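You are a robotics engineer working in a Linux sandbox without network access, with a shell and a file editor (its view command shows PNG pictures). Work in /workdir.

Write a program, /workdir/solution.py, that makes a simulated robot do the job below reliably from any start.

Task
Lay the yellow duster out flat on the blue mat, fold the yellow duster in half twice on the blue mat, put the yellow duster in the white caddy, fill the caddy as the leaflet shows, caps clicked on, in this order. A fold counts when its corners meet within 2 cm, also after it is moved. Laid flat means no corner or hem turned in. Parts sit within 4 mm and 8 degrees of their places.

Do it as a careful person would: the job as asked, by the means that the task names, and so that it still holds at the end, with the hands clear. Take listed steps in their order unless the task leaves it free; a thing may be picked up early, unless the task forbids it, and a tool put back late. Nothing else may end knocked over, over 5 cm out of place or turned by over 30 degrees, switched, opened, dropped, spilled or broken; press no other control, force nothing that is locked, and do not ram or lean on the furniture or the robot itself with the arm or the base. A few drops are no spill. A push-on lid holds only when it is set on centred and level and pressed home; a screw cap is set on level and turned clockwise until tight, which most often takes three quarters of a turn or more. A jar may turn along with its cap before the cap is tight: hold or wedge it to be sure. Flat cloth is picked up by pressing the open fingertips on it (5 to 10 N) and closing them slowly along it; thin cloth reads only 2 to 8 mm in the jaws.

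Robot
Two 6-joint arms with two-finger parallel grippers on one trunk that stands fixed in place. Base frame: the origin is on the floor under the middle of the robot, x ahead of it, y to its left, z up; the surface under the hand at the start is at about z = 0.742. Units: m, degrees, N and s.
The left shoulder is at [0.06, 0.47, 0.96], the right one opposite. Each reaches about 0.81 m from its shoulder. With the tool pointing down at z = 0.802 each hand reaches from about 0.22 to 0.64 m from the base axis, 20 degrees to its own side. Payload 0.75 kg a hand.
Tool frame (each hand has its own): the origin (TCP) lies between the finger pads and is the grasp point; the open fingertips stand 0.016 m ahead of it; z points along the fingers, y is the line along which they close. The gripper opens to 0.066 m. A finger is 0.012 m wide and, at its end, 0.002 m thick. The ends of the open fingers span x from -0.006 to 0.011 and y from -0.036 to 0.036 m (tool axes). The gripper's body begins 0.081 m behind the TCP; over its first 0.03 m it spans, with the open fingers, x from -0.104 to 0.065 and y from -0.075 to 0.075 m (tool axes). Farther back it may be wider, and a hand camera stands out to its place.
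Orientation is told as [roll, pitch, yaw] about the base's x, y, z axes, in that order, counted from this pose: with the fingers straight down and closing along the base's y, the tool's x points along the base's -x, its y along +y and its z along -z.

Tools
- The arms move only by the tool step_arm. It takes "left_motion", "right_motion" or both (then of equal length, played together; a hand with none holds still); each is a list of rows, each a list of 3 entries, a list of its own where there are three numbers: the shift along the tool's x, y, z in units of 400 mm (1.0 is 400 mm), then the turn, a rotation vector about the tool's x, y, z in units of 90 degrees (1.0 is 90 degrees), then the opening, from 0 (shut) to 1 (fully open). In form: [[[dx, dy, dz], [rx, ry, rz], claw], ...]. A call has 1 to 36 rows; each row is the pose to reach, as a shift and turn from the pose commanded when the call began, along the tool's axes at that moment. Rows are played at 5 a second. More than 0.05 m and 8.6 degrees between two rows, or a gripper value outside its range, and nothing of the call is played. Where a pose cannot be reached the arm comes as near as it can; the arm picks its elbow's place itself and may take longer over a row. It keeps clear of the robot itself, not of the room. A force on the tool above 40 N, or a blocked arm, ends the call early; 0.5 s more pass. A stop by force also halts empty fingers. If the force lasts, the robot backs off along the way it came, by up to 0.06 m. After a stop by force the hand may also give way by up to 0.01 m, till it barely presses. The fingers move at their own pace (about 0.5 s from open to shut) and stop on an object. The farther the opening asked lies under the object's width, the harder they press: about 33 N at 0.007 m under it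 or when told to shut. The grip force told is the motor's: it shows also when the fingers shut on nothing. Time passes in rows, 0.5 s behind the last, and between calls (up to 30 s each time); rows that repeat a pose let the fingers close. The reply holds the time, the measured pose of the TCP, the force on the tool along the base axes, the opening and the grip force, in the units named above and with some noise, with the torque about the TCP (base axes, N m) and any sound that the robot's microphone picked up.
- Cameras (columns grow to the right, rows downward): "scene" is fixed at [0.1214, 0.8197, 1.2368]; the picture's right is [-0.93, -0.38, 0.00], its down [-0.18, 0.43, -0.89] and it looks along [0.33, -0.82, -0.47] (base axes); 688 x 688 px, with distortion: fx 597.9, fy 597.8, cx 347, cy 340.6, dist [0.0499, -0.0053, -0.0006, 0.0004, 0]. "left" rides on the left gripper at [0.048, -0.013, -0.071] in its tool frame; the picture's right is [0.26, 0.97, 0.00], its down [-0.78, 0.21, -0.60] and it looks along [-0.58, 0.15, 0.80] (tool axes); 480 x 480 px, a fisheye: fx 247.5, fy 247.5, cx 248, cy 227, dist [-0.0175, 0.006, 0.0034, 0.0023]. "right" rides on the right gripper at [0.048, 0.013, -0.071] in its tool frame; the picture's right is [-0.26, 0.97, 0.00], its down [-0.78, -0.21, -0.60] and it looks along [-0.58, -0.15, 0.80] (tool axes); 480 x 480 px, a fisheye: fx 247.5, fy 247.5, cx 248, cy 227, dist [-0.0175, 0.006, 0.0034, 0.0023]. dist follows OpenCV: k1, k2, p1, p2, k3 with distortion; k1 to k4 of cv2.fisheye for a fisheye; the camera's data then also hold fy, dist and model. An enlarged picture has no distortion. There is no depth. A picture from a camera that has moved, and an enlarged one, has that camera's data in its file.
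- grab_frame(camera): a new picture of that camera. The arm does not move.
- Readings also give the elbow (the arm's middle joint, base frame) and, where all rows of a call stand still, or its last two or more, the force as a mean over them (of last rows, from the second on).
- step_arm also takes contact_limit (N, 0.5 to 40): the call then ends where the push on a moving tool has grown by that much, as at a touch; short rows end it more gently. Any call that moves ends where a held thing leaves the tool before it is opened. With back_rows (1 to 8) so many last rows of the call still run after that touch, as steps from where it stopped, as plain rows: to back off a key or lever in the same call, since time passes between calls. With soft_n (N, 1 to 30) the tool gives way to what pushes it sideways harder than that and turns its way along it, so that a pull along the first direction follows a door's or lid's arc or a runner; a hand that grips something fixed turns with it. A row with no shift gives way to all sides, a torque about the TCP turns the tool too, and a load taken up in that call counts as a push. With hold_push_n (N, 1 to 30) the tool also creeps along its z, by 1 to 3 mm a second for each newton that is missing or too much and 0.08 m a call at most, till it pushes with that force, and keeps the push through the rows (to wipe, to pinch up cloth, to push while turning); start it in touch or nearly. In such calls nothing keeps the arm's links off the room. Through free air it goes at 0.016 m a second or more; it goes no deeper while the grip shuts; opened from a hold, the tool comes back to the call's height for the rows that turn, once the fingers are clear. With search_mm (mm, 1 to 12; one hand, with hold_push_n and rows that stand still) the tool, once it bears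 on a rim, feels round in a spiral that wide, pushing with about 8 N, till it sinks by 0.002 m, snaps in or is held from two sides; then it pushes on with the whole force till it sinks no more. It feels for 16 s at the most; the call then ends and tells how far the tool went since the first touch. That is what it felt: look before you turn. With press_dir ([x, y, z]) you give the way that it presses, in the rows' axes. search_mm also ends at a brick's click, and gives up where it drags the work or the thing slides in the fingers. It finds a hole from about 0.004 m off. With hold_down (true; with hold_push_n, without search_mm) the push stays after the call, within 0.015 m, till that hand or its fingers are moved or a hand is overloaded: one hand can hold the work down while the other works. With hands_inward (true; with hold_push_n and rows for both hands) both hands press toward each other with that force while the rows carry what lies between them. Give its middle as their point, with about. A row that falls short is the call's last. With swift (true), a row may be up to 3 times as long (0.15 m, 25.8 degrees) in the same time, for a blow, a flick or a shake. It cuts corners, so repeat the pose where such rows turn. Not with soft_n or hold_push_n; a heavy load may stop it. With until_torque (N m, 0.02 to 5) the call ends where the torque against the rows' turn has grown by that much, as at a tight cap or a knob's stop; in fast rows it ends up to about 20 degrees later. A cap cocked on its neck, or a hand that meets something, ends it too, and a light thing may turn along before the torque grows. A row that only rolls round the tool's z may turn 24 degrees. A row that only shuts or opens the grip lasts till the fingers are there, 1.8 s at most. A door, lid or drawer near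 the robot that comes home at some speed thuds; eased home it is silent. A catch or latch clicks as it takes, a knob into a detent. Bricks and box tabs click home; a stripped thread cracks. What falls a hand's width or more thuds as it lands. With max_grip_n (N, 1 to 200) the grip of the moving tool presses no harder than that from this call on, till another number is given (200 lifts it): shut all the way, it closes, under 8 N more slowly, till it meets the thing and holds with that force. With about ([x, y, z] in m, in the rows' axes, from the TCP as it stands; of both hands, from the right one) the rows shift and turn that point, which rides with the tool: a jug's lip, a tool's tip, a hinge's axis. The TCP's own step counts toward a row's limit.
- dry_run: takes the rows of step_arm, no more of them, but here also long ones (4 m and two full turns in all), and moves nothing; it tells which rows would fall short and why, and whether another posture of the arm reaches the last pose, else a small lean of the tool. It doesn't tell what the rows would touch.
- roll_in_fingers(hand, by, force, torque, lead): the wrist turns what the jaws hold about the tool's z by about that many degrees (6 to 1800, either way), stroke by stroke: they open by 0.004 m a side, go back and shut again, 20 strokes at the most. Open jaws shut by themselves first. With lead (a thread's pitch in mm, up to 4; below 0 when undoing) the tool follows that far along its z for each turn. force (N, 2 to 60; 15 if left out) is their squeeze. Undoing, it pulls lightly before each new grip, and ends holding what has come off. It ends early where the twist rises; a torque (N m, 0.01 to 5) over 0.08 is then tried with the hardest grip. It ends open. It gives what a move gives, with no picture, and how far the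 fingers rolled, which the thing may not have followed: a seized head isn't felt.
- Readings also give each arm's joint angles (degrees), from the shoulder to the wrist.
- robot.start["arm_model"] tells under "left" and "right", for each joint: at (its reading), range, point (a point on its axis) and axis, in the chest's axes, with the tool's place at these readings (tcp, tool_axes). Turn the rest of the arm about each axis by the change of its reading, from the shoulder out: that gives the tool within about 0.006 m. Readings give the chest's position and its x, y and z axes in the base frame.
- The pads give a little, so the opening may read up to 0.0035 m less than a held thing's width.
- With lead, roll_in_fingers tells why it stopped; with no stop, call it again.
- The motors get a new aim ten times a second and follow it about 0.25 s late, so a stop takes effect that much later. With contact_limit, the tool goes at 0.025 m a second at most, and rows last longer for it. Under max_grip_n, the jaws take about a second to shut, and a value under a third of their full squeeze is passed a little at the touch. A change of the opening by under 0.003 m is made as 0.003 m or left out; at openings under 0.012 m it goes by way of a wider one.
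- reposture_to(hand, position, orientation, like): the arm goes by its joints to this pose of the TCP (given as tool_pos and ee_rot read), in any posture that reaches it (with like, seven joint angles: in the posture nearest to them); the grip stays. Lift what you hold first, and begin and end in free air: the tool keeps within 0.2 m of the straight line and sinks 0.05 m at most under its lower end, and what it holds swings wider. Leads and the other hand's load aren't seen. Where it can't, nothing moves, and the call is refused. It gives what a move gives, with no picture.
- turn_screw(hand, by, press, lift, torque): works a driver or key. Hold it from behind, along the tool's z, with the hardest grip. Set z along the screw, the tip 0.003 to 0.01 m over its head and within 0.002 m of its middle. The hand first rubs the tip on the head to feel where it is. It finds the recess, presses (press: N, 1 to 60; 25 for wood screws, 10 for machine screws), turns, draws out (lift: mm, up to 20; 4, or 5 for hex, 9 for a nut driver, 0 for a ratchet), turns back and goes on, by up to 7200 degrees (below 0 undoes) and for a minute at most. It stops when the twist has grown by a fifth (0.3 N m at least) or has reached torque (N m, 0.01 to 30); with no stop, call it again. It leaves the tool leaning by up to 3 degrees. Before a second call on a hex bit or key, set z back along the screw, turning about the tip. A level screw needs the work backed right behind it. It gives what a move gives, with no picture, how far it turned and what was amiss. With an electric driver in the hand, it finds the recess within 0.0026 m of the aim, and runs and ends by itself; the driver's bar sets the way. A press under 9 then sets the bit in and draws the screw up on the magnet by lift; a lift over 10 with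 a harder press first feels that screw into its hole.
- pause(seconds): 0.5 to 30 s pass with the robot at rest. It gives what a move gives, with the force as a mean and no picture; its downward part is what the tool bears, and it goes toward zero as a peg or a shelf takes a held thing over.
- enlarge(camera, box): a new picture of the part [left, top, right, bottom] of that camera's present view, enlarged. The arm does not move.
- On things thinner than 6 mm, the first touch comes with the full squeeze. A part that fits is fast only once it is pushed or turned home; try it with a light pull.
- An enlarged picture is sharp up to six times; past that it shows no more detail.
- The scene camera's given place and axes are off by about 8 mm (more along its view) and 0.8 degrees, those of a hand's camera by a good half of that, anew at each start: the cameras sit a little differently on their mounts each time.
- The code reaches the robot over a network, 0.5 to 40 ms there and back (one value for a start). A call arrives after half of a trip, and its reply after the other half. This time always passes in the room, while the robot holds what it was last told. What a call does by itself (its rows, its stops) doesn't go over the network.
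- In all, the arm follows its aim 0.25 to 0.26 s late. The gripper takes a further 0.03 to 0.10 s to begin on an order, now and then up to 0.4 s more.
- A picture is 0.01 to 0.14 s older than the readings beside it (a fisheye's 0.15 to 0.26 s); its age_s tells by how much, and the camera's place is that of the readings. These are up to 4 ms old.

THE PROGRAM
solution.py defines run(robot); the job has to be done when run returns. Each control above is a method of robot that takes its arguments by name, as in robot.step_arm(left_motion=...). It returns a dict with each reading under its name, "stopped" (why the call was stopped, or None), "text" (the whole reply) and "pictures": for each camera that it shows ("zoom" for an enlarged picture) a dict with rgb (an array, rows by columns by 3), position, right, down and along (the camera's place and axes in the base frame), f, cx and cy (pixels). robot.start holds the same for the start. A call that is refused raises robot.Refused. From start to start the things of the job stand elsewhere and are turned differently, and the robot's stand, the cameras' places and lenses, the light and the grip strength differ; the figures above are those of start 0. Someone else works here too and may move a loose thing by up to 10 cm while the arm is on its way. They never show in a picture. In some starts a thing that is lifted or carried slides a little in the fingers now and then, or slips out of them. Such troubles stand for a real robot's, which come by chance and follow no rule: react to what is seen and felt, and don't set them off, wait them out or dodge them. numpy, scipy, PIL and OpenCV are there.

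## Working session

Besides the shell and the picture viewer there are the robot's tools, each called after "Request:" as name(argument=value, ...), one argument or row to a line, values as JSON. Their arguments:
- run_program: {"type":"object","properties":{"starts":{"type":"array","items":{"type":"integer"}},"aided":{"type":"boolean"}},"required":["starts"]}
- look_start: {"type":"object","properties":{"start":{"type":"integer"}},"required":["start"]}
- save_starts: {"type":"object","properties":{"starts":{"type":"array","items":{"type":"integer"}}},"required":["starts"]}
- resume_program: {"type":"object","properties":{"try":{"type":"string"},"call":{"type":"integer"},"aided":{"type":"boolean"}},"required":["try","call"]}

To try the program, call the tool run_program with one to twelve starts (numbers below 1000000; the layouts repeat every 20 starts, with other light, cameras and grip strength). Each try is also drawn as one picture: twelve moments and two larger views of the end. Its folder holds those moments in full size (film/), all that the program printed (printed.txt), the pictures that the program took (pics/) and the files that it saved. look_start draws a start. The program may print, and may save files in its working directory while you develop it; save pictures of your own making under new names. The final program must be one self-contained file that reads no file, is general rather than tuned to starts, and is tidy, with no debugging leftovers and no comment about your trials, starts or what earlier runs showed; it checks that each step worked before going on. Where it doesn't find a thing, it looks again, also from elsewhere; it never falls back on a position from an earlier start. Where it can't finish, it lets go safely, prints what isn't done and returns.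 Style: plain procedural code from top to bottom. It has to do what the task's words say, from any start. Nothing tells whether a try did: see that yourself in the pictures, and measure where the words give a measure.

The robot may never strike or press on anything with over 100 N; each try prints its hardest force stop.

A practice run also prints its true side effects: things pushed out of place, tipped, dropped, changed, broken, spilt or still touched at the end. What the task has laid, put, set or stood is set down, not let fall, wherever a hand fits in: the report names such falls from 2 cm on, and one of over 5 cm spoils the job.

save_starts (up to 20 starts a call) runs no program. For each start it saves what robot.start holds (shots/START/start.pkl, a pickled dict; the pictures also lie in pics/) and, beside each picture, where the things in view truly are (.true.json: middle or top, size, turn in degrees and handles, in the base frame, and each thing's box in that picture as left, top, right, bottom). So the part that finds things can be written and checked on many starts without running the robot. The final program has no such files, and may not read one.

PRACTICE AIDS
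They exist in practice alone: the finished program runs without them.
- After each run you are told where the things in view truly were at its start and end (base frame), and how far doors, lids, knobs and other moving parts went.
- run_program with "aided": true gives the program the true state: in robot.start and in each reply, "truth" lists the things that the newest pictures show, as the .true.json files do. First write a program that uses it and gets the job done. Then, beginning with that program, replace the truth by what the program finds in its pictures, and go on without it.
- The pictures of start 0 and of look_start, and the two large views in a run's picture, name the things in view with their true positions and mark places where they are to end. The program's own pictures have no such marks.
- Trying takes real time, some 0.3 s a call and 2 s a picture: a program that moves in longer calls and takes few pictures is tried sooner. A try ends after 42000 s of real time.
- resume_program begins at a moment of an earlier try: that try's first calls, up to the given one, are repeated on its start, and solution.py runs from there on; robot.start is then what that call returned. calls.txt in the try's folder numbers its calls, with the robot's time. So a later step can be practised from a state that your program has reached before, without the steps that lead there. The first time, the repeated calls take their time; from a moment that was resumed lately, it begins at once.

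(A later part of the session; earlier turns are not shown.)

Request:
run_program(
  starts=[4320,4341,4362,4383,4404,4425,4446,4468,4489,4512,4534,4557],
  aided=true,
)

```text
start 4320: the program ran to its end; ended at 407 s after 234 calls; force stops 0; side effects: none; picture: runs/040_start4320/film.png
truly, at the start (base frame, m): yellow duster middle [0.327, 0.369, 0.758], its own corners [[0.385, 0.414, 0.741], [0.435, 0.328, 0.741], [0.224, 0.361, 0.745], [0.305, 0.459, 0.746]], 26% lying open; blue mat top [0.466, 0.01, 0.742], turned -90.0 degrees; white caddy top [0.419, -0.325, 0.745], turned -90.0 degrees; screen mist bottle middle [0.575, 0.375, 0.79], turned 123.0 degrees; swab tube middle [0.727, 0.25, 0.781], turned -96.0 degrees; lens brush middle [0.638, 0.394, 0.783], turned -24.0 degrees; air blower middle [0.509, 0.355, 0.797], turned -179.0 degrees; bottle cap middle [0.666, 0.273, 0.755], turned -170.0 degrees; tube cap middle [0.523, 0.292, 0.747], turned -34.0 degrees
truly, at the end (base frame, m): yellow duster middle [0.491, -0.022, 0.745], its own corners [[0.352, -0.186, 0.748], [0.34, 0.118, 0.743], [0.569, 0.135, 0.758], [0.566, -0.139, 0.745]], 84% lying open; blue mat top [0.466, 0.01, 0.742], turned -90.0 degrees; white caddy top [0.419, -0.325, 0.745], turned -90.0 degrees; screen mist bottle middle [0.575, 0.375, 0.79], turned 123.0 degrees; swab tube middle [0.727, 0.25, 0.781], turned -96.0 degrees; lens brush middle [0.638, 0.394, 0.783], turned -24.0 degrees; air blower middle [0.509, 0.355, 0.797], turned -179.0 degrees; bottle cap middle [0.666, 0.273, 0.755], turned -170.0 degrees; tube cap middle [0.523, 0.292, 0.747], turned -34.0 degrees; white caddy middle [0.456, -0.325, 0.755], turned -90.0 degrees
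<run_path>.GiveUp: the duster does not lie flat

start 4341: the program ran to its end; ended at 307 s after 211 calls; force stops 0; side effects: none; picture: runs/040_start4341/film.png
truly, at the start (base frame, m): yellow duster middle [0.426, 0.451, 0.761], its own corners [[0.469, 0.486, 0.741], [0.521, 0.429, 0.743], [0.393, 0.472, 0.794], [0.363, 0.538, 0.742]], 19% lying open; blue mat top [0.566, 0.11, 0.742], turned -90.0 degrees; white caddy top [0.519, -0.225, 0.745], turned -90.0 degrees; screen mist bottle middle [0.572, 0.397, 0.79], turned 58.0 degrees; swab tube middle [0.649, 0.429, 0.781], turned -156.0 degrees; lens brush middle [0.647, 0.493, 0.783], turned -173.0 degrees; air blower middle [0.757, 0.528, 0.797], turned -164.0 degrees; bottle cap middle [0.671, 0.367, 0.755], turned 152.0 degrees; tube cap middle [0.742, 0.429, 0.747], turned -61.0 degrees; white caddy middle [0.556, -0.225, 0.755], turned -90.0 degrees
truly, at the end (base frame, m): yellow duster middle [0.518, -0.229, 0.75], its own corners [[0.443, -0.155, 0.758], [0.469, -0.157, 0.746], [0.434, -0.158, 0.748], [0.438, -0.175, 0.747]], 27% lying open; blue mat top [0.566, 0.11, 0.742], turned -90.0 degrees; white caddy top [0.519, -0.225, 0.745], turned -90.0 degrees; screen mist bottle middle [0.572, 0.397, 0.79], turned 58.0 degrees; swab tube middle [0.649, 0.429, 0.781], turned -156.0 degrees; lens brush middle [0.647, 0.493, 0.783], turned -173.0 degrees; air blower middle [0.757, 0.528, 0.797], turned -164.0 degrees; bottle cap middle [0.671, 0.367, 0.755], turned 152.0 degrees; tube cap middle [0.742, 0.429, 0.747], turned -61.0 degrees; white caddy middle [0.556, -0.225, 0.755], turned -90.0 degrees; green plug middle [0.412, -0.42, 0.745], turned -90.0 degrees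; green lead middle [0.546, -0.42, 0.742]; orange plug middle [0.415, -0.465, 0.744], turned -90.0 degrees; orange lead middle [0.546, -0.465, 0.742]; green plug middle [0.68, -0.42, 0.745], turned -90.0 degrees

start 4362: the program ran to its end; ended at 380 s after 215 calls; force stops 0; side effects: none; picture: runs/040_start4362/film.png
truly, at the start (base frame, m): yellow duster middle [0.333, 0.437, 0.762], its own corners [[0.374, 0.48, 0.741], [0.429, 0.407, 0.744], [0.313, 0.464, 0.794], [0.295, 0.524, 0.741]], 19% lying open; blue mat top [0.466, 0.11, 0.742], turned -90.0 degrees; white caddy top [0.419, -0.225, 0.745], turned -90.0 degrees; screen mist bottle middle [0.646, 0.475, 0.79], turned 6.0 degrees; swab tube middle [0.575, 0.372, 0.781], turned 16.0 degrees; lens brush middle [0.633, 0.334, 0.783], turned 28.0 degrees; air blower middle [0.488, 0.477, 0.797], turned 88.0 degrees; bottle cap middle [0.544, 0.458, 0.755], turned -107.0 degrees; tube cap middle [0.505, 0.374, 0.747], turned -125.0 degrees; white caddy middle [0.456, -0.225, 0.755], turned -90.0 degrees
truly, at the end (base frame, m): yellow duster middle [0.482, 0.137, 0.745], its own corners [[0.437, -0.089, 0.756], [0.387, 0.204, 0.759], [0.624, 0.315, 0.749], [0.349, 0.173, 0.743]], 52% lying open; blue mat top [0.466, 0.11, 0.742], turned -90.0 degrees; white caddy top [0.419, -0.225, 0.745], turned -90.0 degrees; screen mist bottle middle [0.646, 0.475, 0.79], turned 6.0 degrees; swab tube middle [0.575, 0.372, 0.781], turned 16.0 degrees; lens brush middle [0.633, 0.334, 0.783], turned 28.0 degrees; air blower middle [0.488, 0.477, 0.797], turned 88.0 degrees; bottle cap middle [0.544, 0.458, 0.755], turned -107.0 degrees; tube cap middle [0.505, 0.374, 0.747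], turned -125.0 degrees; white caddy middle [0.456, -0.225, 0.755], turned -90.0 degrees
<run_path>.GiveUp: the duster does not lie flat

start 4383: the program ran to its end; ended at 298 s after 196 calls; force stops 0; side effects: none; picture: runs/040_start4383/film.png
truly, at the start (base frame, m): yellow duster middle [0.422, 0.28, 0.762], its own corners [[0.469, 0.311, 0.741], [0.525, 0.252, 0.741], [0.407, 0.3, 0.795], [0.402, 0.372, 0.741]], 20% lying open; blue mat top [0.566, -0.04, 0.742], turned -90.0 degrees; white caddy top [0.519, -0.375, 0.745], turned -90.0 degrees; screen mist bottle middle [0.756, 0.314, 0.79], turned -126.0 degrees; swab tube middle [0.642, 0.286, 0.781], turned -137.0 degrees; lens brush middle [0.555, 0.211, 0.783], turned -132.0 degrees; air blower middle [0.572, 0.415, 0.797], turned -18.0 degrees; bottle cap middle [0.634, 0.339, 0.755], turned -23.0 degrees; tube cap middle [0.559, 0.297, 0.747], turned -67.0 degrees; white caddy middle [0.556, -0.375, 0.755], turned -90.0 degrees
truly, at the end (base frame, m): yellow duster middle [0.519, -0.38, 0.754], its own corners [[0.456, -0.328, 0.762], [0.461, -0.306, 0.746], [0.467, -0.287, 0.746], [0.47, -0.287, 0.752]], 24% lying open; blue mat top [0.566, -0.04, 0.742], turned -90.0 degrees; white caddy top [0.519, -0.375, 0.745], turned -90.0 degrees; screen mist bottle middle [0.756, 0.314, 0.79], turned -126.0 degrees; swab tube middle [0.642, 0.286, 0.781], turned -137.0 degrees; lens brush middle [0.555, 0.211, 0.783], turned -132.0 degrees; air blower middle [0.572, 0.415, 0.797], turned -18.0 degrees; bottle cap middle [0.634, 0.339, 0.755], turned -23.0 degrees; tube cap middle [0.559, 0.297, 0.747], turned -67.0 degrees; white caddy middle [0.556, -0.375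, 0.755], turned -90.0 degrees; green lead middle [0.546, -0.571, 0.742]; green plug middle [0.412, -0.57, 0.745], turned -90.0 degrees; green plug middle [0.68, -0.57, 0.745], turned -90.0 degrees

start 4404: the program ran to its end; ended at 391 s after 229 calls; force stops 0; side effects: none; picture: runs/040_start4404/film.png
truly, at the start (base frame, m): yellow duster middle [0.377, 0.344, 0.763], its own corners [[0.417, 0.397, 0.741], [0.472, 0.322, 0.741], [0.353, 0.367, 0.794], [0.338, 0.428, 0.741]], 18% lying open; blue mat top [0.516, 0.01, 0.742], turned -90.0 degrees; white caddy top [0.469, -0.325, 0.745], turned -90.0 degrees; screen mist bottle middle [0.608, 0.275, 0.79], turned 16.0 degrees; swab tube middle [0.449, 0.261, 0.781], turned 13.0 degrees; lens brush middle [0.52, 0.33, 0.783], turned -29.0 degrees; air blower middle [0.712, 0.345, 0.797], turned 56.0 degrees; bottle cap middle [0.636, 0.366, 0.755], turned 69.0 degrees; tube cap middle [0.582, 0.41, 0.747], turned -145.0 degrees
truly, at the end (base frame, m): yellow duster middle [0.512, -0.005, 0.744], its own corners [[0.612, -0.148, 0.769], [0.366, -0.165, 0.743], [0.36, 0.147, 0.754], [0.61, 0.121, 0.76]], 89% lying open; blue mat top [0.516, 0.01, 0.742], turned -90.0 degrees; white caddy top [0.469, -0.325, 0.745], turned -90.0 degrees; screen mist bottle middle [0.608, 0.275, 0.79], turned 16.0 degrees; swab tube middle [0.449, 0.261, 0.781], turned 13.0 degrees; lens brush middle [0.52, 0.33, 0.783], turned -29.0 degrees; air blower middle [0.712, 0.345, 0.797], turned 56.0 degrees; bottle cap middle [0.636, 0.366, 0.755], turned 69.0 degrees; tube cap middle [0.582, 0.41, 0.747], turned -145.0 degrees
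<run_path>.GiveUp: the duster does not lie flat

start 4425: the program ran to its end; ended at 360 s after 217 calls; force stops 1, the hardest at 41 N; side effects: none; picture: runs/040_start4425/film.png
truly, at the start (base frame, m): yellow duster middle [0.328, 0.459, 0.761], its own corners [[0.379, 0.502, 0.741], [0.421, 0.413, 0.741], [0.307, 0.471, 0.794], [0.296, 0.557, 0.741]], 21% lying open; blue mat top [0.466, 0.11, 0.742], turned -90.0 degrees; white caddy top [0.419, -0.225, 0.745], turned -90.0 degrees; screen mist bottle middle [0.716, 0.378, 0.79], turned 71.0 degrees; swab tube middle [0.51, 0.458, 0.781], turned 168.0 degrees; lens brush middle [0.666, 0.54, 0.783], turned -177.0 degrees; air blower middle [0.586, 0.384, 0.797], turned 1.0 degrees; bottle cap middle [0.57, 0.474, 0.755], turned -104.0 degrees; tube cap middle [0.454, 0.386, 0.747], turned -93.0 degrees; white caddy middle [0.456, -0.225, 0.755], turned -90.0 degrees
truly, at the end (base frame, m): yellow duster middle [0.554, 0.113, 0.754], its own corners [[0.557, 0.192, 0.746], [0.418, 0.213, 0.762], [0.563, 0.229, 0.764], [0.548, -0.013, 0.743]], 31% lying open; blue mat top [0.466, 0.11, 0.742], turned -90.0 degrees; white caddy top [0.419, -0.225, 0.745], turned -90.0 degrees; screen mist bottle middle [0.716, 0.378, 0.79], turned 71.0 degrees; swab tube middle [0.51, 0.458, 0.781], turned 168.0 degrees; lens brush middle [0.666, 0.54, 0.783], turned -177.0 degrees; air blower middle [0.586, 0.384, 0.797], turned 1.0 degrees; bottle cap middle [0.57, 0.474, 0.755], turned -104.0 degrees; tube cap middle [0.454, 0.386, 0.747], turned -93.0 degrees; white caddy middle [0.456, -0.225, 0.755], turned -90.0 degrees
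<run_path>.GiveUp: the duster does not lie flat

start 4446: the program ran to its end; ended at 313 s after 210 calls; force stops 0; side effects: none; picture: runs/040_start4446/film.png
truly, at the start (base frame, m): yellow duster middle [0.377, 0.298, 0.763], its own corners [[0.417, 0.361, 0.741], [0.469, 0.269, 0.741], [0.351, 0.322, 0.791], [0.288, 0.343, 0.741]], 20% lying open; blue mat top [0.516, -0.04, 0.742], turned -90.0 degrees; white caddy top [0.469, -0.375, 0.745], turned -90.0 degrees; screen mist bottle middle [0.701, 0.258, 0.79], turned -175.0 degrees; swab tube middle [0.556, 0.229, 0.781], turned -33.0 degrees; lens brush middle [0.522, 0.295, 0.783], turned -158.0 degrees; air blower middle [0.624, 0.234, 0.797], turned -145.0 degrees; bottle cap middle [0.701, 0.357, 0.755], turned 58.0 degrees; tube cap middle [0.592, 0.299, 0.747], turned -160.0 degrees; white caddy middle [0.506, -0.375, 0.755], turned -90.0 degrees
truly, at the end (base frame, m): yellow duster middle [0.449, -0.387, 0.76], its own corners [[0.439, -0.292, 0.746], [0.395, -0.275, 0.758], [0.426, -0.308, 0.746], [0.403, -0.35, 0.749]], 24% lying open; blue mat top [0.516, -0.04, 0.742], turned -90.0 degrees; white caddy top [0.469, -0.375, 0.745], turned -90.0 degrees; screen mist bottle middle [0.701, 0.258, 0.79], turned -175.0 degrees; swab tube middle [0.556, 0.229, 0.781], turned -33.0 degrees; lens brush middle [0.522, 0.295, 0.783], turned -158.0 degrees; air blower middle [0.624, 0.234, 0.797], turned -145.0 degrees; bottle cap middle [0.701, 0.357, 0.755], turned 58.0 degrees; tube cap middle [0.592, 0.299, 0.747], turned -160.0 degrees; white caddy middle [0.506, -0.375, 0.755], turned -90.0 degrees; green lead middle [0.496, -0.571, 0.742]; green plug middle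 [0.362, -0.57, 0.745], turned -90.0 degrees; green plug middle [0.63, -0.57, 0.745], turned -90.0 degrees

start 4468: the program ran to its end; ended at 379 s after 219 calls; force stops 0; side effects: none; picture: runs/040_start4468/film.png
truly, at the start (base frame, m): yellow duster middle [0.329, 0.267, 0.76], its own corners [[0.38, 0.299, 0.741], [0.428, 0.242, 0.743], [0.284, 0.29, 0.787], [0.293, 0.365, 0.741]], 20% lying open; blue mat top [0.466, -0.09, 0.742], turned -90.0 degrees; white caddy top [0.419, -0.425, 0.745], turned -90.0 degrees; screen mist bottle middle [0.674, 0.309, 0.79], turned 121.0 degrees; swab tube middle [0.469, 0.2, 0.781], turned 88.0 degrees; lens brush middle [0.621, 0.323, 0.783], turned -102.0 degrees; air blower middle [0.605, 0.249, 0.797], turned 89.0 degrees; bottle cap middle [0.714, 0.254, 0.755], turned -151.0 degrees; tube cap middle [0.583, 0.164, 0.747], turned -101.0 degrees
truly, at the end (base frame, m): yellow duster middle [0.506, -0.069, 0.757], its own corners [[0.436, -0.029, 0.754], [0.599, 0.088, 0.757], [0.443, -0.073, 0.748], [0.387, -0.168, 0.75]], 32% lying open; blue mat top [0.466, -0.09, 0.742], turned -90.0 degrees; white caddy top [0.419, -0.425, 0.745], turned -90.0 degrees; screen mist bottle middle [0.674, 0.309, 0.79], turned 121.0 degrees; swab tube middle [0.469, 0.2, 0.781], turned 88.0 degrees; lens brush middle [0.621, 0.323, 0.783], turned -102.0 degrees; air blower middle [0.605, 0.249, 0.797], turned 89.0 degrees; bottle cap middle [0.714, 0.254, 0.755], turned -151.0 degrees; tube cap middle [0.583, 0.164, 0.747], turned -101.0 degrees
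<run_path>.GiveUp: the duster does not lie flat

start 4489: the program ran to its end; ended at 339 s after 208 calls; force stops 0; side effects: none; picture: runs/040_start4489/film.png
truly, at the start (base frame, m): yellow duster middle [0.384, 0.365, 0.762], its own corners [[0.45, 0.443, 0.742], [0.481, 0.326, 0.741], [0.329, 0.384, 0.778], [0.327, 0.454, 0.741]], 21% lying open; blue mat top [0.516, 0.01, 0.742], turned -90.0 degrees; white caddy top [0.469, -0.325, 0.745], turned -90.0 degrees; screen mist bottle middle [0.621, 0.29, 0.79], turned 157.0 degrees; swab tube middle [0.716, 0.288, 0.781], turned 123.0 degrees; lens brush middle [0.511, 0.352, 0.783], turned 109.0 degrees; air blower middle [0.696, 0.417, 0.797], turned 129.0 degrees; bottle cap middle [0.605, 0.409, 0.755], turned 113.0 degrees; tube cap middle [0.543, 0.305, 0.747], turned -71.0 degrees; white caddy middle [0.506, -0.325, 0.755], turned -90.0 degrees
truly, at the end (base frame, m): yellow duster middle [0.538, 0.018, 0.751], its own corners [[0.552, 0.1, 0.751], [0.52, -0.097, 0.744], [0.507, -0.166, 0.758], [0.462, 0.119, 0.747]], 31% lying open; blue mat top [0.516, 0.01, 0.742], turned -90.0 degrees; white caddy top [0.469, -0.325, 0.745], turned -90.0 degrees; screen mist bottle middle [0.621, 0.29, 0.79], turned 157.0 degrees; swab tube middle [0.716, 0.288, 0.781], turned 123.0 degrees; lens brush middle [0.511, 0.352, 0.783], turned 109.0 degrees; air blower middle [0.696, 0.417, 0.797], turned 129.0 degrees; bottle cap middle [0.605, 0.409, 0.755], turned 113.0 degrees; tube cap middle [0.543, 0.305, 0.747], turned -71.0 degrees
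<run_path>.GiveUp: the duster does not lie flat

start 4512: the program ran to its end; ended at 370 s after 217 calls; force stops 0; side effects: none; picture: runs/040_start4512/film.png
truly, at the start (base frame, m): yellow duster middle [0.324, 0.448, 0.757], its own corners [[0.375, 0.491, 0.741], [0.434, 0.437, 0.741], [0.258, 0.448, 0.741], [0.286, 0.546, 0.741]], 26% lying open; blue mat top [0.466, 0.11, 0.742], turned -90.0 degrees; white caddy top [0.419, -0.225, 0.745], turned -90.0 degrees; screen mist bottle middle [0.476, 0.442, 0.79], turned -44.0 degrees; swab tube middle [0.631, 0.5, 0.781], turned 171.0 degrees; lens brush middle [0.702, 0.44, 0.783], turned -3.0 degrees; air blower middle [0.565, 0.443, 0.797], turned -157.0 degrees; bottle cap middle [0.733, 0.329, 0.755], turned 178.0 degrees; tube cap middle [0.553, 0.359, 0.747], turned -178.0 degrees; white caddy middle [0.456, -0.225, 0.755], turned -90.0 degrees
truly, at the end (base frame, m): yellow duster middle [0.48, 0.111, 0.748], its own corners [[0.358, 0.188, 0.744], [0.655, 0.248, 0.754], [0.362, 0.176, 0.745], [0.451, -0.098, 0.76]], 46% lying open; blue mat top [0.466, 0.11, 0.742], turned -90.0 degrees; white caddy top [0.419, -0.225, 0.745], turned -90.0 degrees; screen mist bottle middle [0.476, 0.442, 0.79], turned -44.0 degrees; swab tube middle [0.631, 0.5, 0.781], turned 171.0 degrees; lens brush middle [0.702, 0.44, 0.783], turned -3.0 degrees; air blower middle [0.565, 0.443, 0.797], turned -157.0 degrees; bottle cap middle [0.733, 0.329, 0.755], turned 178.0 degrees; tube cap middle [0.553, 0.359, 0.747], turned -178.0 degrees; white caddy middle [0.456, -0.225, 0.755], turned -90.0 degrees
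<run_path>.GiveUp: the duster does not lie flat

start 4534: the program ran to its end; ended at 379 s after 234 calls; force stops 1, the hardest at 45 N; side effects: none; picture: runs/040_start4534/film.png
truly, at the start (base frame, m): yellow duster middle [0.344, 0.231, 0.762], its own corners [[0.392, 0.272, 0.741], [0.441, 0.188, 0.741], [0.317, 0.243, 0.795], [0.328, 0.332, 0.741]], 21% lying open; blue mat top [0.466, -0.09, 0.742], turned -90.0 degrees; white caddy top [0.419, -0.425, 0.745], turned -90.0 degrees; screen mist bottle middle [0.552, 0.344, 0.79], turned -71.0 degrees; swab tube middle [0.777, 0.229, 0.781], turned 135.0 degrees; lens brush middle [0.6, 0.192, 0.783], turned -119.0 degrees; air blower middle [0.486, 0.246, 0.797], turned -171.0 degrees; bottle cap middle [0.696, 0.239, 0.755], turned -151.0 degrees; tube cap middle [0.609, 0.275, 0.747], turned -159.0 degrees; white caddy middle [0.456, -0.425, 0.755], turned -90.0 degrees
truly, at the end (base frame, m): yellow duster middle [0.448, -0.106, 0.746], its own corners [[0.596, -0.262, 0.757], [0.584, 0.046, 0.754], [0.299, 0.028, 0.764], [0.306, -0.254, 0.743]], 88% lying open; blue mat top [0.466, -0.09, 0.742], turned -90.0 degrees; white caddy top [0.419, -0.425, 0.745], turned -90.0 degrees; screen mist bottle middle [0.552, 0.344, 0.79], turned -71.0 degrees; swab tube middle [0.777, 0.229, 0.781], turned 135.0 degrees; lens brush middle [0.6, 0.192, 0.783], turned -119.0 degrees; air blower middle [0.486, 0.246, 0.797], turned -171.0 degrees; bottle cap middle [0.696, 0.239, 0.755], turned -151.0 degrees; tube cap middle [0.609, 0.275, 0.747], turned -159.0 degrees
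<run_path>.GiveUp: the duster does not lie flat

start 4557: the program ran to its end; ended at 459 s after 288 calls; force stops 0; side effects: none; picture: runs/040_start4557/film.png
truly, at the start (base frame, m): yellow duster middle [0.367, 0.277, 0.766], its own corners [[0.42, 0.317, 0.741], [0.465, 0.242, 0.741], [0.327, 0.285, 0.802], [0.314, 0.368, 0.741]], 20% lying open; blue mat top [0.516, -0.04, 0.742], turned -90.0 degrees; white caddy top [0.469, -0.375, 0.745], turned -90.0 degrees; screen mist bottle middle [0.608, 0.233, 0.79], turned -59.0 degrees; swab tube middle [0.736, 0.234, 0.781], turned -174.0 degrees; lens brush middle [0.691, 0.311, 0.783], turned 100.0 degrees; air blower middle [0.528, 0.382, 0.797], turned 180.0 degrees; bottle cap middle [0.498, 0.298, 0.755], turned -40.0 degrees; tube cap middle [0.668, 0.263, 0.747], turned 102.0 degrees; white caddy middle [0.506, -0.375, 0.755], turned -90.0 degrees
truly, at the end (base frame, m): yellow duster middle [0.478, -0.295, 0.762], its own corners [[0.439, -0.266, 0.771], [0.454, -0.306, 0.748], [0.474, -0.153, 0.747], [0.48, -0.15, 0.743]], 30% lying open; blue mat top [0.516, -0.04, 0.742], turned -90.0 degrees; white caddy top [0.469, -0.375, 0.745], turned -90.0 degrees; screen mist bottle middle [0.608, 0.233, 0.79], turned -59.0 degrees; swab tube middle [0.736, 0.234, 0.781], turned -174.0 degrees; lens brush middle [0.691, 0.311, 0.783], turned 100.0 degrees; air blower middle [0.528, 0.382, 0.797], turned 180.0 degrees; bottle cap middle [0.498, 0.298, 0.755], turned -40.0 degrees; tube cap middle [0.668, 0.263, 0.747], turned 102.0 degrees; white caddy middle [0.506, -0.375, 0.755], turned -90.0 degrees; green lead middle [0.496, -0.571, 0.742]; green plug middle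 [0.362, -0.57, 0.745], turned -90.0 degrees; cleaning kit leaflet middle [0.859, -0.172, 0.873], turned -89.0 degrees; green plug middle [0.63, -0.57, 0.745], turned -90.0 degrees
```

```bash
cd /workdir; for s in 4320 4404 4468 4534; do echo == $s; grep -E "STEP|MISSED|LOST|STOP|short" runs/040_start$s/dbg.txt | sed 's/np\.//g' | cut -c1-150; done; diff dev/src_035/h_clothdo.py src/h_clothdo.py | head -80; diff dev/src_035/i_unfold.py src/i_unfold.py
```

```text
== 4320
[28 29s] STEP 0 None 0.258 [148.0, 163.0, 181.0, 124.0] [True, True, True, False] (0.26, [99, 214, 127, 92, 170, 185])
[41 54s] STEP 1 kite 0.384 [346.0, 163.0, 292.0, 25.0] [False, False, True, True] (0.37, [261, 284, 88, 114, 37, 367])
[56 83s] STEP 2 laid 0.378 [179.0, 157.0, 293.0, 141.0] [True, True, True, False] (0.36, [258, 282, 95, 143, 53, 301])
[64 102s] STOP stopped in row 8 (right hand): the force on the tool changed by as much as was asked; the commanded pose now lies on the row's line, as
[72 115s] STEP 3 laid 0.455 [141.0, 247.0, 89.0, 298.0] [False, True, True, False] (0.41, [274, 262, 109, 165, 59, 310])
[79 132s] STOP stopped in row 10 (left hand): the force on the tool changed by as much as was asked; the commanded pose now lies on the row's line, as
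[87 145s] STEP 4 laid 0.44 [116.0, 270.0, 86.0, 316.0] [False, True, True, True] (0.41, [275, 286, 99, 159, 62, 310])
[92 158s] STOP stopped in row 3 (right hand): the held thing left the tool; the commanded pose is now the measured one
[101 172s] STOP stopped in row 5 (left hand): the force on the tool changed by as much as was asked; the commanded pose now lies on the row's line, as
[109 184s] STEP 5 laid 0.711 [262.0, 267.0, 251.0, 278.0] [True, True, False, True] (0.67, [263, 254, 237, 209, 304, 373])
[114 194s] STOP stopped in row 3 (right hand): the held thing left the tool; the commanded pose is now the measured one
[122 208s] STOP stopped in row 5 (left hand): the force on the tool changed by as much as was asked; the commanded pose now lies on the row's line, as
[130 220s] STEP 6 laid 0.681 [258.0, 288.0, 249.0, 252.0] [True, True, True, True] (0.66, [233, 192, 232, 263, 320, 326])
[135 230s] STOP stopped in row 3 (right hand): the held thing left the tool; the commanded pose is now the measured one
[143 245s] STOP stopped in row 12 (right hand): the held thing left the tool; the commanded pose is now the measured one
[151 260s] STEP 7 laid 0.4 [399.0, 47.0, 360.0, 39.0] [True, False, False, True] (0.39, [203, 194, 110, 245, 354, 104])
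[159 276s] STOP stopped in row 16 (left hand): the force on the tool changed by as much as was asked; the commanded pose now lies on the row's line, a
[167 291s] STEP 8 laid 0.771 [315.0, 284.0, 260.0, 288.0] [True, True, True, True] (0.76, [314, 295, 256, 284, 443, 363])
[175 308s] STOP stopped in row 4 (left hand): the force on the tool changed by as much as was asked; the commanded pose now lies on the row's line, as
[183 320s] STEP 9 laid 0.888 [316.0, 287.0, 304.0, 275.0] [True, False, False, True] (0.86, [285, 256, 315, 247, 401, 381])
[199 350s] STEP 10 spread 0.93 [293.0, 292.0, 306.0, 305.0] [True, True, True, True] (0.92, [299, 307, 291, 294, 436, 406])
[212 371s] STEP 11 smoothed 0.97 [305.0, 310.0, 306.0, 310.0] [False, True, False, True] (0.95, [290, 305, 299, 291, 439, 397])
[217 380s] STOP stopped in row 3 (right hand): the held thing left the tool; the commanded pose is now the measured one
[226 395s] STOP stopped in row 4 (left hand): the force on the tool changed by as much as was asked; the commanded pose now lies on the row's line, as
== 4404
[28 28s] STEP 0 None 0.18 [130.0, 127.0, 142.0, 111.0] [False, True, True, True] (0.18, [93, 138, 82, 85, 88, 171])
[40 52s] STEP 1 kite 0.252 [285.0, 100.0, 293.0, 62.0] [True, True, True, False] (0.24, [103, 283, 57, 183, 182, 284])
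[48 69s] STOP stopped in row 14 (right hand): the force on the tool changed by as much as was asked; the commanded pose now lies on the row's line, as
[60 86s] STEP 2 laid 0.487 [385.0, 120.0, 388.0, 15.0] [False, True, False, False] (0.45, [224, 287, 119, 165, 66, 382])
[73 112s] STEP 3 kite 0.377 [301.0, 162.0, 344.0, 18.0] [True, True, False, True] (0.35, [195, 80, 206, 120, 118, 269])
[77 123s] STOP stopped in row 3 (right hand): the held thing left the tool; the commanded pose is now the measured one
[86 137s] STOP stopped in row 11 (left hand): the force on the tool changed by as much as was asked; the commanded pose now lies on the row's line, as
[95 154s] STEP 4 laid 0.481 [284.0, 278.0, 318.0, 71.0] [True, True, False, False] (0.46, [275, 274, 232, 186, 47, 365])
[103 169s] STOP stopped in row 5 (right hand): the force on the tool changed by as much as was asked; the commanded pose now lies on the row's line, a
[111 181s] STEP 5 laid 0.762 [281.0, 287.0, 277.0, 233.0] [False, True, True, True] (0.72, [222, 274, 242, 295, 391, 339])
[119 197s] STOP stopped in row 5 (left hand): the force on the tool changed by as much as was asked; the commanded pose now lies on the row's line, as
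[127 210s] STEP 6 laid 0.855 [316.0, 272.0, 259.0, 267.0] [True, False, False, True] (0.8, [243, 317, 212, 286, 391, 360])
[143 239s] STEP 7 spread 0.922 [280.0, 298.0, 312.0, 294.0] [True, True, False, True] (0.9, [294, 299, 300, 313, 430, 423])
[151 254s] STOP stopped in row 4 (right hand): the force on the tool changed by as much as was asked; the commanded pose now lies on the row's line, a
[159 266s] STEP 8 laid 0.744 [311.0, 284.0, 240.0, 248.0] [True, True, False, True] (0.7, [254, 259, 179, 310, 346, 362])
[167 282s] STOP stopped in row 5 (right hand): the force on the tool changed by as much as was asked; the commanded pose now lies on the row's line, a
[175 296s] STEP 9 laid 0.878 [286.0, 317.0, 275.0, 285.0] [True, True, False, False] (0.84, [231, 313, 253, 274, 384, 376])
[192 326s] STEP 10 spread 0.85 [272.0, 273.0, 300.0, 301.0] [True, True, True, True] (0.83, [269, 270, 292, 297, 384, 413])
[197 336s] STOP stopped in row 3 (right hand): the held thing left the tool; the commanded pose is now the measured one
[206 351s] STOP stopped in row 4 (left hand): the force on the tool changed by as much as was asked; the commanded pose now lies on the row's line, as
[214 363s] STEP 11 laid 0.703 [228.0, 292.0, 258.0, 264.0] [True, True, False, True] (0.66, [199, 291, 228, 272, 386, 317])
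[221 377s] STOP stopped in row 7 (left hand): the force on the tool changed by as much as was asked; the commanded pose now lies on the row's line, as
== 4468
[28 30s] STEP 0 None 0.204 [65.0, 142.0, 147.0, 187.0] [False, True, True, True] (0.2, [75, 158, 88, 109, 107, 183])
[34 43s] short left [ 0.3   -0.242] 0.44 0.06
[41 56s] STEP 1 kite 0.425 [393.0, 59.0, 399.0, 8.0] [False, True, False, False] (0.42, [259, 275, 143, 226, 89, 392])
[56 85s] STEP 2 laid 0.382 [406.0, 40.0, 406.0, 3.0] [False, False, False, False] (0.36, [253, 270, 172, 241, 78, 416])
[64 100s] STOP stopped in row 7 (right hand): the force on the tool changed by as much as was asked; the commanded pose now lies on the row's line, as
[72 113s] STEP 3 laid 0.707 [262.0, 230.0, 273.0, 258.0] [True, False, False, False] (0.67, [285, 211, 217, 173, 266, 357])
[80 128s] STOP stopped in row 5 (right hand): the force on the tool changed by as much as was asked; the commanded pose now lies on the row's line, as
[88 140s] STEP 4 laid 0.773 [285.0, 289.0, 236.0, 303.0] [True, True, True, True] (0.76, [256, 295, 217, 254, 377, 345])
[96 157s] STOP stopped in row 4 (right hand): the force on the tool changed by as much as was asked; the commanded pose now lies on the row's line, as
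[104 169s] STEP 5 laid 0.869 [295.0, 314.0, 248.0, 269.0] [True, False, False, True] (0.83, [288, 279, 297, 182, 363, 374])
[112 187s] STOP stopped in row 4 (right hand): the force on the tool changed by as much as was asked; the commanded pose now lies on the row's line, a
[120 202s] STEP 6 laid 0.848 [305.0, 277.0, 310.0, 273.0] [True, True, True, True] (0.82, [303, 272, 301, 241, 388, 404])
[125 212s] STOP stopped in row 3 (right hand): the held thing left the tool; the commanded pose is now the measured one
[134 227s] STOP stopped in row 2 (left hand): the force on the tool changed by as much as was asked; the commanded pose now lies on the row's line, as
[142 238s] STEP 7 laid 0.722 [249.0, 277.0, 273.0, 228.0] [True, True, False, False] (0.68, [173, 273, 227, 254, 337, 322])
[150 253s] STOP stopped in row 7 (right hand): the force on the tool changed by as much as was asked; the commanded pose now lies on the row's line, a
[158 266s] STEP 8 laid 0.941 [257.0, 318.0, 316.0, 292.0] [True, True, True, False] (0.92, [244, 260, 310, 315, 437, 348])
[174 296s] STEP 9 spread 0.925 [295.0, 282.0, 321.0, 279.0] [True, True, True, True] (0.9, [306, 283, 311, 297, 411, 434])
[182 311s] STOP stopped in row 4 (right hand): the force on the tool changed by as much as was asked; the commanded pose now lies on the row's line, a
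[190 323s] STEP 10 laid 0.804 [314.0, 240.0, 279.0, 231.0] [True, False, True, True] (0.76, [165, 314, 206, 246, 341, 326])
[207 355s] STEP 11 spread 0.908 [304.0, 264.0, 293.0, 312.0] [True, True, True, True] (0.9, [302, 285, 306, 318, 432, 423])
[212 367s] short left [ 0.3   -0.242] 0.44 0.06
== 4534
[28 31s] STEP 0 None 0.213 [77.0, 156.0, 146.0, 187.0] [False, True, True, True] (0.21, [97, 146, 105, 88, 97, 183])
[34 42s] short left [ 0.3   -0.253] 0.44 0.07
[41 55s] STEP 1 kite 0.385 [339.0, 173.0, 285.0, 45.0] [True, False, True, False] (0.38, [241, 274, 150, 140, 51, 355])
[56 84s] STEP 2 laid 0.533 [263.0, 98.0, 389.0, 184.0] [False, False, True, False] (0.51, [301, 280, 270, 295, 33, 398])
[64 99s] STOP stopped in row 5 (right hand): the force on the tool changed by as much as was asked; the commanded pose now lies on the row's line, as 
[72 112s] STEP 3 laid 0.43 [160.0, 254.0, 86.0, 349.0] [True, False, True, False] (0.43, [226, 74, 233, 244, 298, 184])
[80 128s] STOP stopped in row 8 (right hand): the force on the tool changed by as much as was asked; the commanded pose now lies on the row's line, as
[88 141s] STEP 4 laid 0.578 [296.0, 275.0, 324.0, 87.0] [True, True, False, False] (0.54, [231, 293, 190, 199, 313, 107])
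[93 150s] STOP stopped in row 3 (right hand): the held thing left the tool; the commanded pose is now the measured one
[99 159s] STOP stopped in row 3 (right hand): the held thing left the tool; the commanded pose is now the measured one
[99 160s] MISSED
[108 169s] STEP 5 laid 0.541 [291.0, 277.0, 335.0, 72.0] [True, True, False, True] (0.52, [240, 295, 200, 202, 332, 103])
[113 178s] STOP stopped in row 3 (right hand): the held thing left the tool; the commanded pose is now the measured one
[118 186s] MISSED
[125 194s] STEP 6 laid 0.554 [288.0, 271.0, 338.0, 81.0] [True, False, False, True] (0.52, [243, 289, 199, 205, 335, 100])
[130 203s] STOP stopped in row 3 (right hand): the held thing left the tool; the commanded pose is now the measured one
[135 212s] MISSED
[142 219s] STEP 7 laid 0.552 [289.0, 282.0, 334.0, 83.0] [True, True, False, True] (0.52, [248, 289, 195, 208, 335, 105])
[150 235s] STOP stopped in row 4 (left hand): the force on the tool changed by as much as was asked; the commanded pose now lies on the row's line, as
[158 248s] STEP 8 laid 0.858 [265.0, 319.0, 283.0, 282.0] [True, True, False, True] (0.84, [248, 287, 227, 315, 390, 376])
[162 255s] STOP stopped in row 3 (right hand): the force on the tool passed its limit at 45 N (the readings are from after the stop); the commanded po
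[179 282s] STEP 9 spread 0.921 [314.0, 291.0, 300.0, 312.0] [True, True, True, True] (0.9, [303, 313, 311, 290, 424, 436])
[187 301s] STOP stopped in row 4 (right hand): the force on the tool changed by as much as was asked; the commanded pose now lies on the row's line, a
[195 313s] STEP 10 laid 0.831 [248.0, 319.0, 254.0, 292.0] [False, True, False, True] (0.79, [296, 191, 282, 212, 354, 351])
[200 324s] STOP stopped in row 3 (left hand): the held thing left the tool; the commanded pose is now the measured one
[209 337s] STOP stopped in row 5 (right hand): the force on the tool changed by as much as was asked; the commanded pose now lies on the row's line, a
[217 350s] STEP 11 laid 0.882 [312.0, 290.0, 309.0, 281.0] [True, True, True, True] (0.87, [305, 257, 315, 263, 411, 397])
5c5,6
< V = dict(grip=None, turn=0, short=0.0)  #DBG
---
> V = {}  #DBG
> CLOTH_GRIP = 18
19c20
< def pinch_options(hand, xy, ridge, opening, strict=1.0, wish=None, low=(0, 0)):
---
> def pinch_options(hand, xy, ridge, opening, strict=1.0, wish=None):
22c23
<     The fingers catch best when they lean. The finger on the side that low points to is set lower by so many degrees."""
---
>     The fingers catch best when they lean."""
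24,25c25,26
<     toward = bearing(hand, xy)
<     for off in np.r_[-90:270:15, -7.5, 7.5]:
---
>     toward, ground = bearing(hand, xy), ground_at(xy)
>     for off in np.r_[-90:270:15, -7.5, 7.5, 172.5, 187.5]:
27,28c28
<         roll = np.radians(np.dot(low, direction(heading - 90)))
<         least = least_tilt(hand, [at_height(xy, MAT_Z + 0.01), at_height(xy, MAT_Z + 0.06)], heading, margin=0.006)
---
>         least = least_tilt(hand, [at_height(xy, ground + 0.01), at_height(xy, ground + 0.06)], heading, margin=0.006)
30,34c30,33
<             lift = 0.0055 * np.sin(np.radians(tilt)) + opening / 2 * abs(roll) - 0.001
<             goal = tips_at(xy, MAT_Z + lift, rotvec(roll * at_height(direction(heading), 0)) @ facing(heading, tilt), opening)
<             clear = min(gap(hand_balls(*raised(goal, z)), room) for z in (0, 0.04))
<             if clear > 0.004 and reachable(hand, *goal[:2]):
<                 cost = strict * (wrap(off, 180) / 25) ** 2 + ((tilt - 18) / (40 if tilt > 18 else 14)) ** 2 + max(0, 1 - clear / 0.02)
---
>             goal = tips_at(xy, ground + 0.0055 * np.sin(np.radians(tilt)) - 0.001, facing(heading, tilt), opening)
>             clear = min(gap(fine_balls(*raised(goal, z)), room) for z in (0, 0.04))
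>             if clear > 0.002 and reachable(hand, *goal[:2]):
>                 cost = strict * (wrap(off, 180) / 25) ** 2 + ((tilt - 18) / (40 if tilt > 18 else 14)) ** 2 + 2 * max(0, 1 - clear / 0.025) ** 2
39c38
< def corner_options(hand, at, inward, inset=0.022, strict=1.0, wish=None, wider=0.0):
---
> def corner_options(hand, at, inward, inset, opening, strict=1.0, wish=None):
41c40
<     return pinch_options(hand, at + inset * inward, angle_of(inward), 2 * inset - 0.004 + wider, strict, wish)
---
>     return pinch_options(hand, at + inset * inward, angle_of(inward), opening, strict, wish)
55,61c54,68
< def nip(goals):
<     """From just above, press the fingertips down and draw them together."""
<     hands = list(goals)
<     settle(hands, 0.002, 1)
<     f0 = {h: S['reply'][h + '_force'][2] for h in hands}  #DBG
<     if not move({h: pressed(h, goal, 6) for h, goal in goals.items()}, step=0.008):
<         f1 = {h: S['reply'][h + '_force'][2] for h in hands}; t0 = S['reply']['t']  #DBG
---
> def shifted(hands, shifts):
>     return {hand: (S["aim"][hand][0] + at_height(shifts[hand], 0),) for hand in hands}
> 
> 
> def press_down(goals, force):
>     """From just above, bring the fingertips to bear. Tells whether that went without a stop."""
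>     settle(list(goals), 0.002, 1)
>     return not move({hand: pressed(hand, goal, force) for hand, goal in goals.items()}, step=0.008)
> 
> 
> def nip(goals, force, gives):
>     """Press the fingertips down, slide them by what the pinch takes up of the cloth, and draw them together."""
>     if press_down(goals, force):
>         if gives:
>             move(shifted(goals, gives), step=0.006)
63,65c70,71
<             set_jaws({h: 0.0 for h in hands}, hold=1, max_grip_n=V['grip'])
<             dbg('pinched', round(S['reply']['t'] - t0, 1), *[(h[0], round(f1[h] - f0[h], 1), width(h), S['reply'][h + '_grip_force']) for h in hands])  #DBG
<             if all(width(h) < 0.0008 or S["reply"][h + "_grip_force"] > 0.7 * V['grip'] for h in hands):
---
>             set_jaws({hand: 0.0 for hand in goals}, hold=1, max_grip_n=CLOTH_GRIP)
>             if all(width(hand) < 0.0008 or S["reply"][hand + "_grip_force"] > 0.7 * CLOTH_GRIP for hand in goals):
66a73
>     dbg('nip', *[(h[0], round(np.degrees(np.arccos(-g[1][2, 2]))), round(yaw_of(g[1])), width(h), S['reply'][h + '_grip_force'], (miss(h) * 1000).round().tolist()) for h, g in goals.items()])  #DBG
69,83c76,120
< def pinch(goals, order=None):
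<     """Pinch up the duster, with all hands at once or in an order. Tells whether every hand has cloth."""
<     travel({h: [raised(goal, 0.05), raised(goal, 0.02), raised(goal, 0.011)] for h, goal in goals.items()})
6,23c6,55
< def best_single(cloth, hands):
<     """The hand and pose with which to take the duster by its likeliest corner, or None."""
<     choices = []
<     for tip in cloth["tips"]:
<         for hand in hands:
<             for cost, goal in corner_options(hand, tip["at"], tip["inward"], strict=0.3)[:1]:
<                 choices.append((tip["corner"] - 0.05 * cost, hand, goal))
<     return max(choices, key=lambda choice: choice[0])[1:] if choices else None
< 
< 
< def best_pair(cloth):
<     """Poses with which to take the duster by the two tips that promise to open it best, and the tips; or None."""
<     pairs = []
<     for left in cloth["tips"]:
<         for right in cloth["tips"]:
<             line = left["at"] - right["at"]
<             if norm(line) > 0.15 and abs(wrap(angle_of(line) - 90)) < 110:
<                 pairs.append((promise(cloth, left, right), wrap(angle_of(line) - 90), left, right))
---
> def by_nearness(corners):
>     """The near and the far corners of a quadrangle, each by the hand on its side."""
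>     turns = [np.roll(corners, -i, 0) for i in range(4)]
>     near_left, near_right, far_right, far_left = max(turns, key=lambda c: unit(c[2] + c[3] - c[0] - c[1])[0])
>     return {"left": near_left, "right": near_right}, {"left": far_left, "right": far_right}
> 
> 
> def is_corner(cloth, point):
>     return any(norm(tip["at"] - point) < 0.011 and 60 < tip["angle"] < 112 for tip in cloth["tips"])
> 
> 
> def is_hem(cloth, a, b, shortest):
>     return is_corner(cloth, a) and is_corner(cloth, b) and shortest < norm(a - b) < SIDE_LENGTH + 0.02 and bulge(cloth["outline"], a, b) < 0.022
> 
> 
> def is_square(cloth, share, shortest):
>     corners = cloth["corners"]
>     return cloth["share"] > share and all(is_hem(cloth, a, b, shortest) for a, b in zip(corners, np.roll(corners, 1, 0)))
> 
> 
> def fetch(cloth, toward, attempt):
>     """Take the duster by one corner, if it can be the farthest toward a direction, and drag it out on the mat."""
>     inset, opening = ((0.022, 0.04), (0.032, 0.05), (0.045, 0.04))[attempt % 3]
>     tips = sorted(cloth["tips"], key=lambda tip: 0.0006 * max(0, tip["angle"] - 110) - tip["at"] @ toward)
>     for tip in tips + [dict(at=cloth["centre"], inward=-toward)]:
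>         hands = sorted(HANDS, key=lambda hand: SIDE[hand] * (-0.08 - tip["at"][1]))
>         for hand in hands if (tip["at"] + inset * tip["inward"])[0] > S["mat"][0] - MAT_HALF[0] + 0.01 else []:
>             for _, goal in corner_options(hand, tip["at"], tip["inward"], inset, opening, 0.3)[:1]:
>                 snap(cloth, {hand: goal}, 'fetch')  #DBG
>                 return pinch({hand: goal}) and drag_out(hand)
>     return False
> 
> 
> def promise(cloth, a, b, kite):
>     """How well the duster should open when it hangs from two tips. What hung lowest last time lies nearest, and is a true corner."""
>     length = norm(a["at"] - b["at"])
>     sharp = np.prod([np.interp(tip["angle"], [100, 140], [1, 0.5]) for tip in (a, b)])
>     if kite:
>         return np.exp((length - 0.4) / 0.05) * sharp
>     lowest = min(a["at"][0], b["at"][0]) - cloth["outline"][:, 0].min()
>     return (sharp * np.exp(-((length - 0.295) / 0.07) ** 2) * np.interp(lowest, [0.01, 0.1], [1, 0.6])
>             * np.interp(bulge(cloth["outline"], a["at"], b["at"]), [0.01, 0.06], [1, 0.4]))
> 
> 
> def best_pair(cloth, kite, attempt):
>     """Poses with which to take the duster by the two tips that promise most, or None.
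> 
>     Where two corners may lie on each other, the pinch is set back so that it takes the upper one alone."""
>     pairs = [(promise(cloth, left, right, kite), left, right) for left in cloth["tips"] for right in cloth["tips"]
>              if norm(left["at"] - right["at"]) > 0.15 and abs(wrap(angle_of(left["at"] - right["at"]) - 90)) < 100]
25c57
<     for worth, skew, left, right in sorted(pairs, key=lambda pair: -pair[0]):
---
>     for worth, left, right in sorted(pairs, key=lambda pair: -pair[0]):
28,32c60,134
<         found = pair_poses({h: corner_options(h, tip["at"], tip["inward"], strict=0.1 + 0.9 * (tip["blunt"] < 0.004), wish=skew - SIDE[h] * 35)
<                             for h, tip in zip(HANDS, (left, right))})
<         if found and (best is None or worth - 0.02 * found[0] > best[0]):
<             best = worth - 0.02 * found[0], found[1], (left, right)
<     return best and best[1:]
---
>         skew, options = wrap(angle_of(left["at"] - right["at"]) - 90), {}
>         for hand, tip in zip(HANDS, (left, right)):
>             doubled = not kite and cloth["share"] < 0.7 and tip["angle"] > 72
>             inset, opening = (((0.038, 0.036), (0.055, 0.04), (0.022, 0.036)) if doubled else ((0.025, 0.044), (0.035, 0.05), (0.02, 0.044)))[attempt % 3]
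>             options[hand] = corner_options(hand, tip["at"], tip["inward"], inset, opening, 0.3, skew - SIDE[hand] * 35)
>         found = pair_poses(options)
>         if found and (best is None or worth * (1 - 0.03 * found[0]) > best[0]):
>             best = worth * (1 - 0.03 * found[0]), found[1]
>     return best and best[1]
> 
> 
> def spread_away(goals):
>     """Lift the duster by two points and lay it down away from the robot; aslant if it hangs by its diagonal."""
>     centre = work_centre()
>     near = np.array([max(0.27, centre[0] - 0.21), centre[1]])
>     if not pinch(goals):
>         return False
>     hang_up(near, 0.33, 90, 0.02)
>     if not still_held():
>         return False
>     span = stretch(0.39)
>     if span < 0.325:
>         lay_down(near, centre + [0.15, 0], 0.33, 90, span)
>     else:
>         carry(line_ways([(near + [0.01, 0.04], 0.27, 62, span)]))
>         lay_down(near + [0.01, 0.04], np.array([centre[0] + 0.07, S["mat"][1] - 0.005]), 0.27, 62, span)
>     let_go(HANDS)
>     return True
> 
> 
> def near_corner_poses(corners, inset, opening, gives=None):
>     near, far = by_nearness(corners)
>     inward = {h: unit(unit(far[h] - near[h]) + unit(near[OTHER[h]] - near[h])) for h in HANDS}
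>     found = pair_poses({h: corner_options(h, near[h] + (gives[h] if gives else 0), inward[h], inset, opening, 3) for h in HANDS})
>     return found and found[1]
> 
> 
> def square_at(centre, turn=0.0):
>     return centre + SIDE_LENGTH / 2 * np.array([[-1, -1], [1, -1], [1, 1], [-1, 1]]) @ turn_z(turn)[:2, :2].T
> 
> 
> def spread_toward(cloth, attempt):
>     """Lift the duster by its near corners, lay it down toward the robot and spread the corners out again."""
>     inset, opening = V['inset'] + 0.004 * (attempt % 2), V['open'] + 0.006 * (attempt % 2)
>     centre, near = work_centre(), by_nearness(cloth["corners"])[0]
>     goals = near_corner_poses(cloth["corners"], inset, opening)
>     ends = near_corner_poses(square_at(centre), inset, opening, {h: np.array([0, -SIDE[h] * V['give']]) for h in HANDS})
>     snap(cloth, goals, 'toward')  #DBG
>     if not goals or not ends or not pinch(goals, {h: (V['give'] + 0.002) * unit(near[OTHER[h]] - near[h]) for h in HANDS}):
>         return False
>     far = np.array([min(centre[0] + 0.21, 0.69), centre[1]])
>     span = SIDE_LENGTH - inset * 2 ** 0.5 - 2 * V['give']
>     hang_up(far, 0.32, 90, held_span() - span)
>     if not still_held():
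>         return False
>     lay_down(far, centre + [inset / 2 ** 0.5 - SIDE_LENGTH / 2 + 0.008, 0], 0.32, 90, span)
>     if V['unp']:
>         unpinch(ends, {h: np.array([-0.004, SIDE[h] * (V['give'] + 0.005)]) for h in HANDS})
>     else:
>         let_go(HANDS)
>     return True
> 
> 
> def smooth(cloth):
>     """Stroke the corners out to where they lie when the duster is flat."""
>     corners = cloth["corners"]
>     spokes = (corners - corners.mean(0)) @ [1, 1j]
>     ideal = square_at(corners.mean(0), np.degrees(np.angle((spokes * 1j ** -np.arange(4)).sum())) + 135)
>     for row, ideal_row in zip(by_nearness(corners), by_nearness(ideal)):
>         inward = {h: unit(corners.mean(0) - row[h]) for h in HANDS}
>         pulls = {h: ideal_row[h] - row[h] for h in HANDS}
>         found = pair_poses({h: corner_options(h, row[h], inward[h], 0.028, 0.01, 0) for h in HANDS})
>         dbg('smooth', *[(pulls[h] * 1000).round().tolist() for h in HANDS])  #DBG
>         if found and max(-pulls[h] @ inward[h] for h in HANDS) > 0.005:
>             stroke(found[1], {h: 1.3 * pulls[h] - 0.007 * inward[h] for h in HANDS})
35,41c137,161
< def look_at_heap(centre):
<     views = [look("scene", box_round(centre, 0.2, 0.82))]
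<     for shift in ([0.06, 0.05], [0.0, -0.12]):
<         p = at_height(centre + shift, 1.02)
<         travel({"left": (p, facing(bearing("left", p)), JAW)}, hold=1)
<         views.insert(0, look("left", box_round(centre, 0.16)))
<     return describe_cloth(views)
---
> def lay_flat(cloth, toward):
>     """Open the duster out, beginning with its corner that lies toward a direction. Returns what is seen of it when it is flat."""
>     last, best, idle, finals = None, 0.0, 9, 0
>     for step in range(V['steps']):
>         near = by_nearness(cloth["corners"])[0]
>         best, idle = (cloth["share"], 0) if last and cloth["share"] > best + 0.08 else (best, idle + 1)
>         dbg('STEP', step, last, round(cloth['share'], 3), (norm(cloth['corners'] - np.roll(cloth['corners'], 1, 0)) * 1000).round().tolist(), [is_corner(cloth, c) for c in cloth['corners']], tgaps())  #DBG
>         if is_square(cloth, 0.97 - 0.005 * min(finals, 5), 0.299 - 0.001 * min(finals, 5)) and on_mat(cloth["corners"]):
>             return cloth
>         if idle > 5 or not on_mat(cloth["centre"], 0.06):
>             last, best = "kite" if fetch(cloth, toward, step) else None, 0.0
>             toward = direction(180 + 40 * (step % 3 - 1)) if last else toward
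>         elif last != "smoothed" and is_square(cloth, 0.915, 0.28) and on_mat(cloth["corners"]):
>             snap(cloth, {}, 'smooth')  #DBG
>             smooth(cloth)
>             last = "smoothed"
>         elif cloth["share"] > 0.72 and is_hem(cloth, near["left"], near["right"], 0.285 if last == "laid" else 0.295) and last != "missed":
>             last = "spread" if spread_toward(cloth, finals) else "missed"
>             finals += 1
>         else:
>             goals = best_pair(cloth, last == "kite", idle)
>             snap(cloth, goals, 'pair')  #DBG
>             last = "laid" if goals and spread_away(goals) else last
>         cloth = find_cloth(work_centre() if last else cloth["centre"])
>     raise GiveUp("the duster does not lie flat")
```

```bash
cd /workdir && python3 - <<'E'
import glob,cv2,numpy as np
rows=[]
for s in (4320,4404,4468,4534,4489,4362):
    fs=sorted(glob.glob('runs/040_start%d/snap_*.png'%s))[:12]
    r=[cv2.resize(cv2.imread(f),(165,165),interpolation=cv2.INTER_AREA) for f in fs]
    rows.append(np.hstack(r+[r[0]*0]*(12-len(r))))
cv2.imwrite('v/a.png',np.vstack(rows))
E
```

```text
(no output)
```

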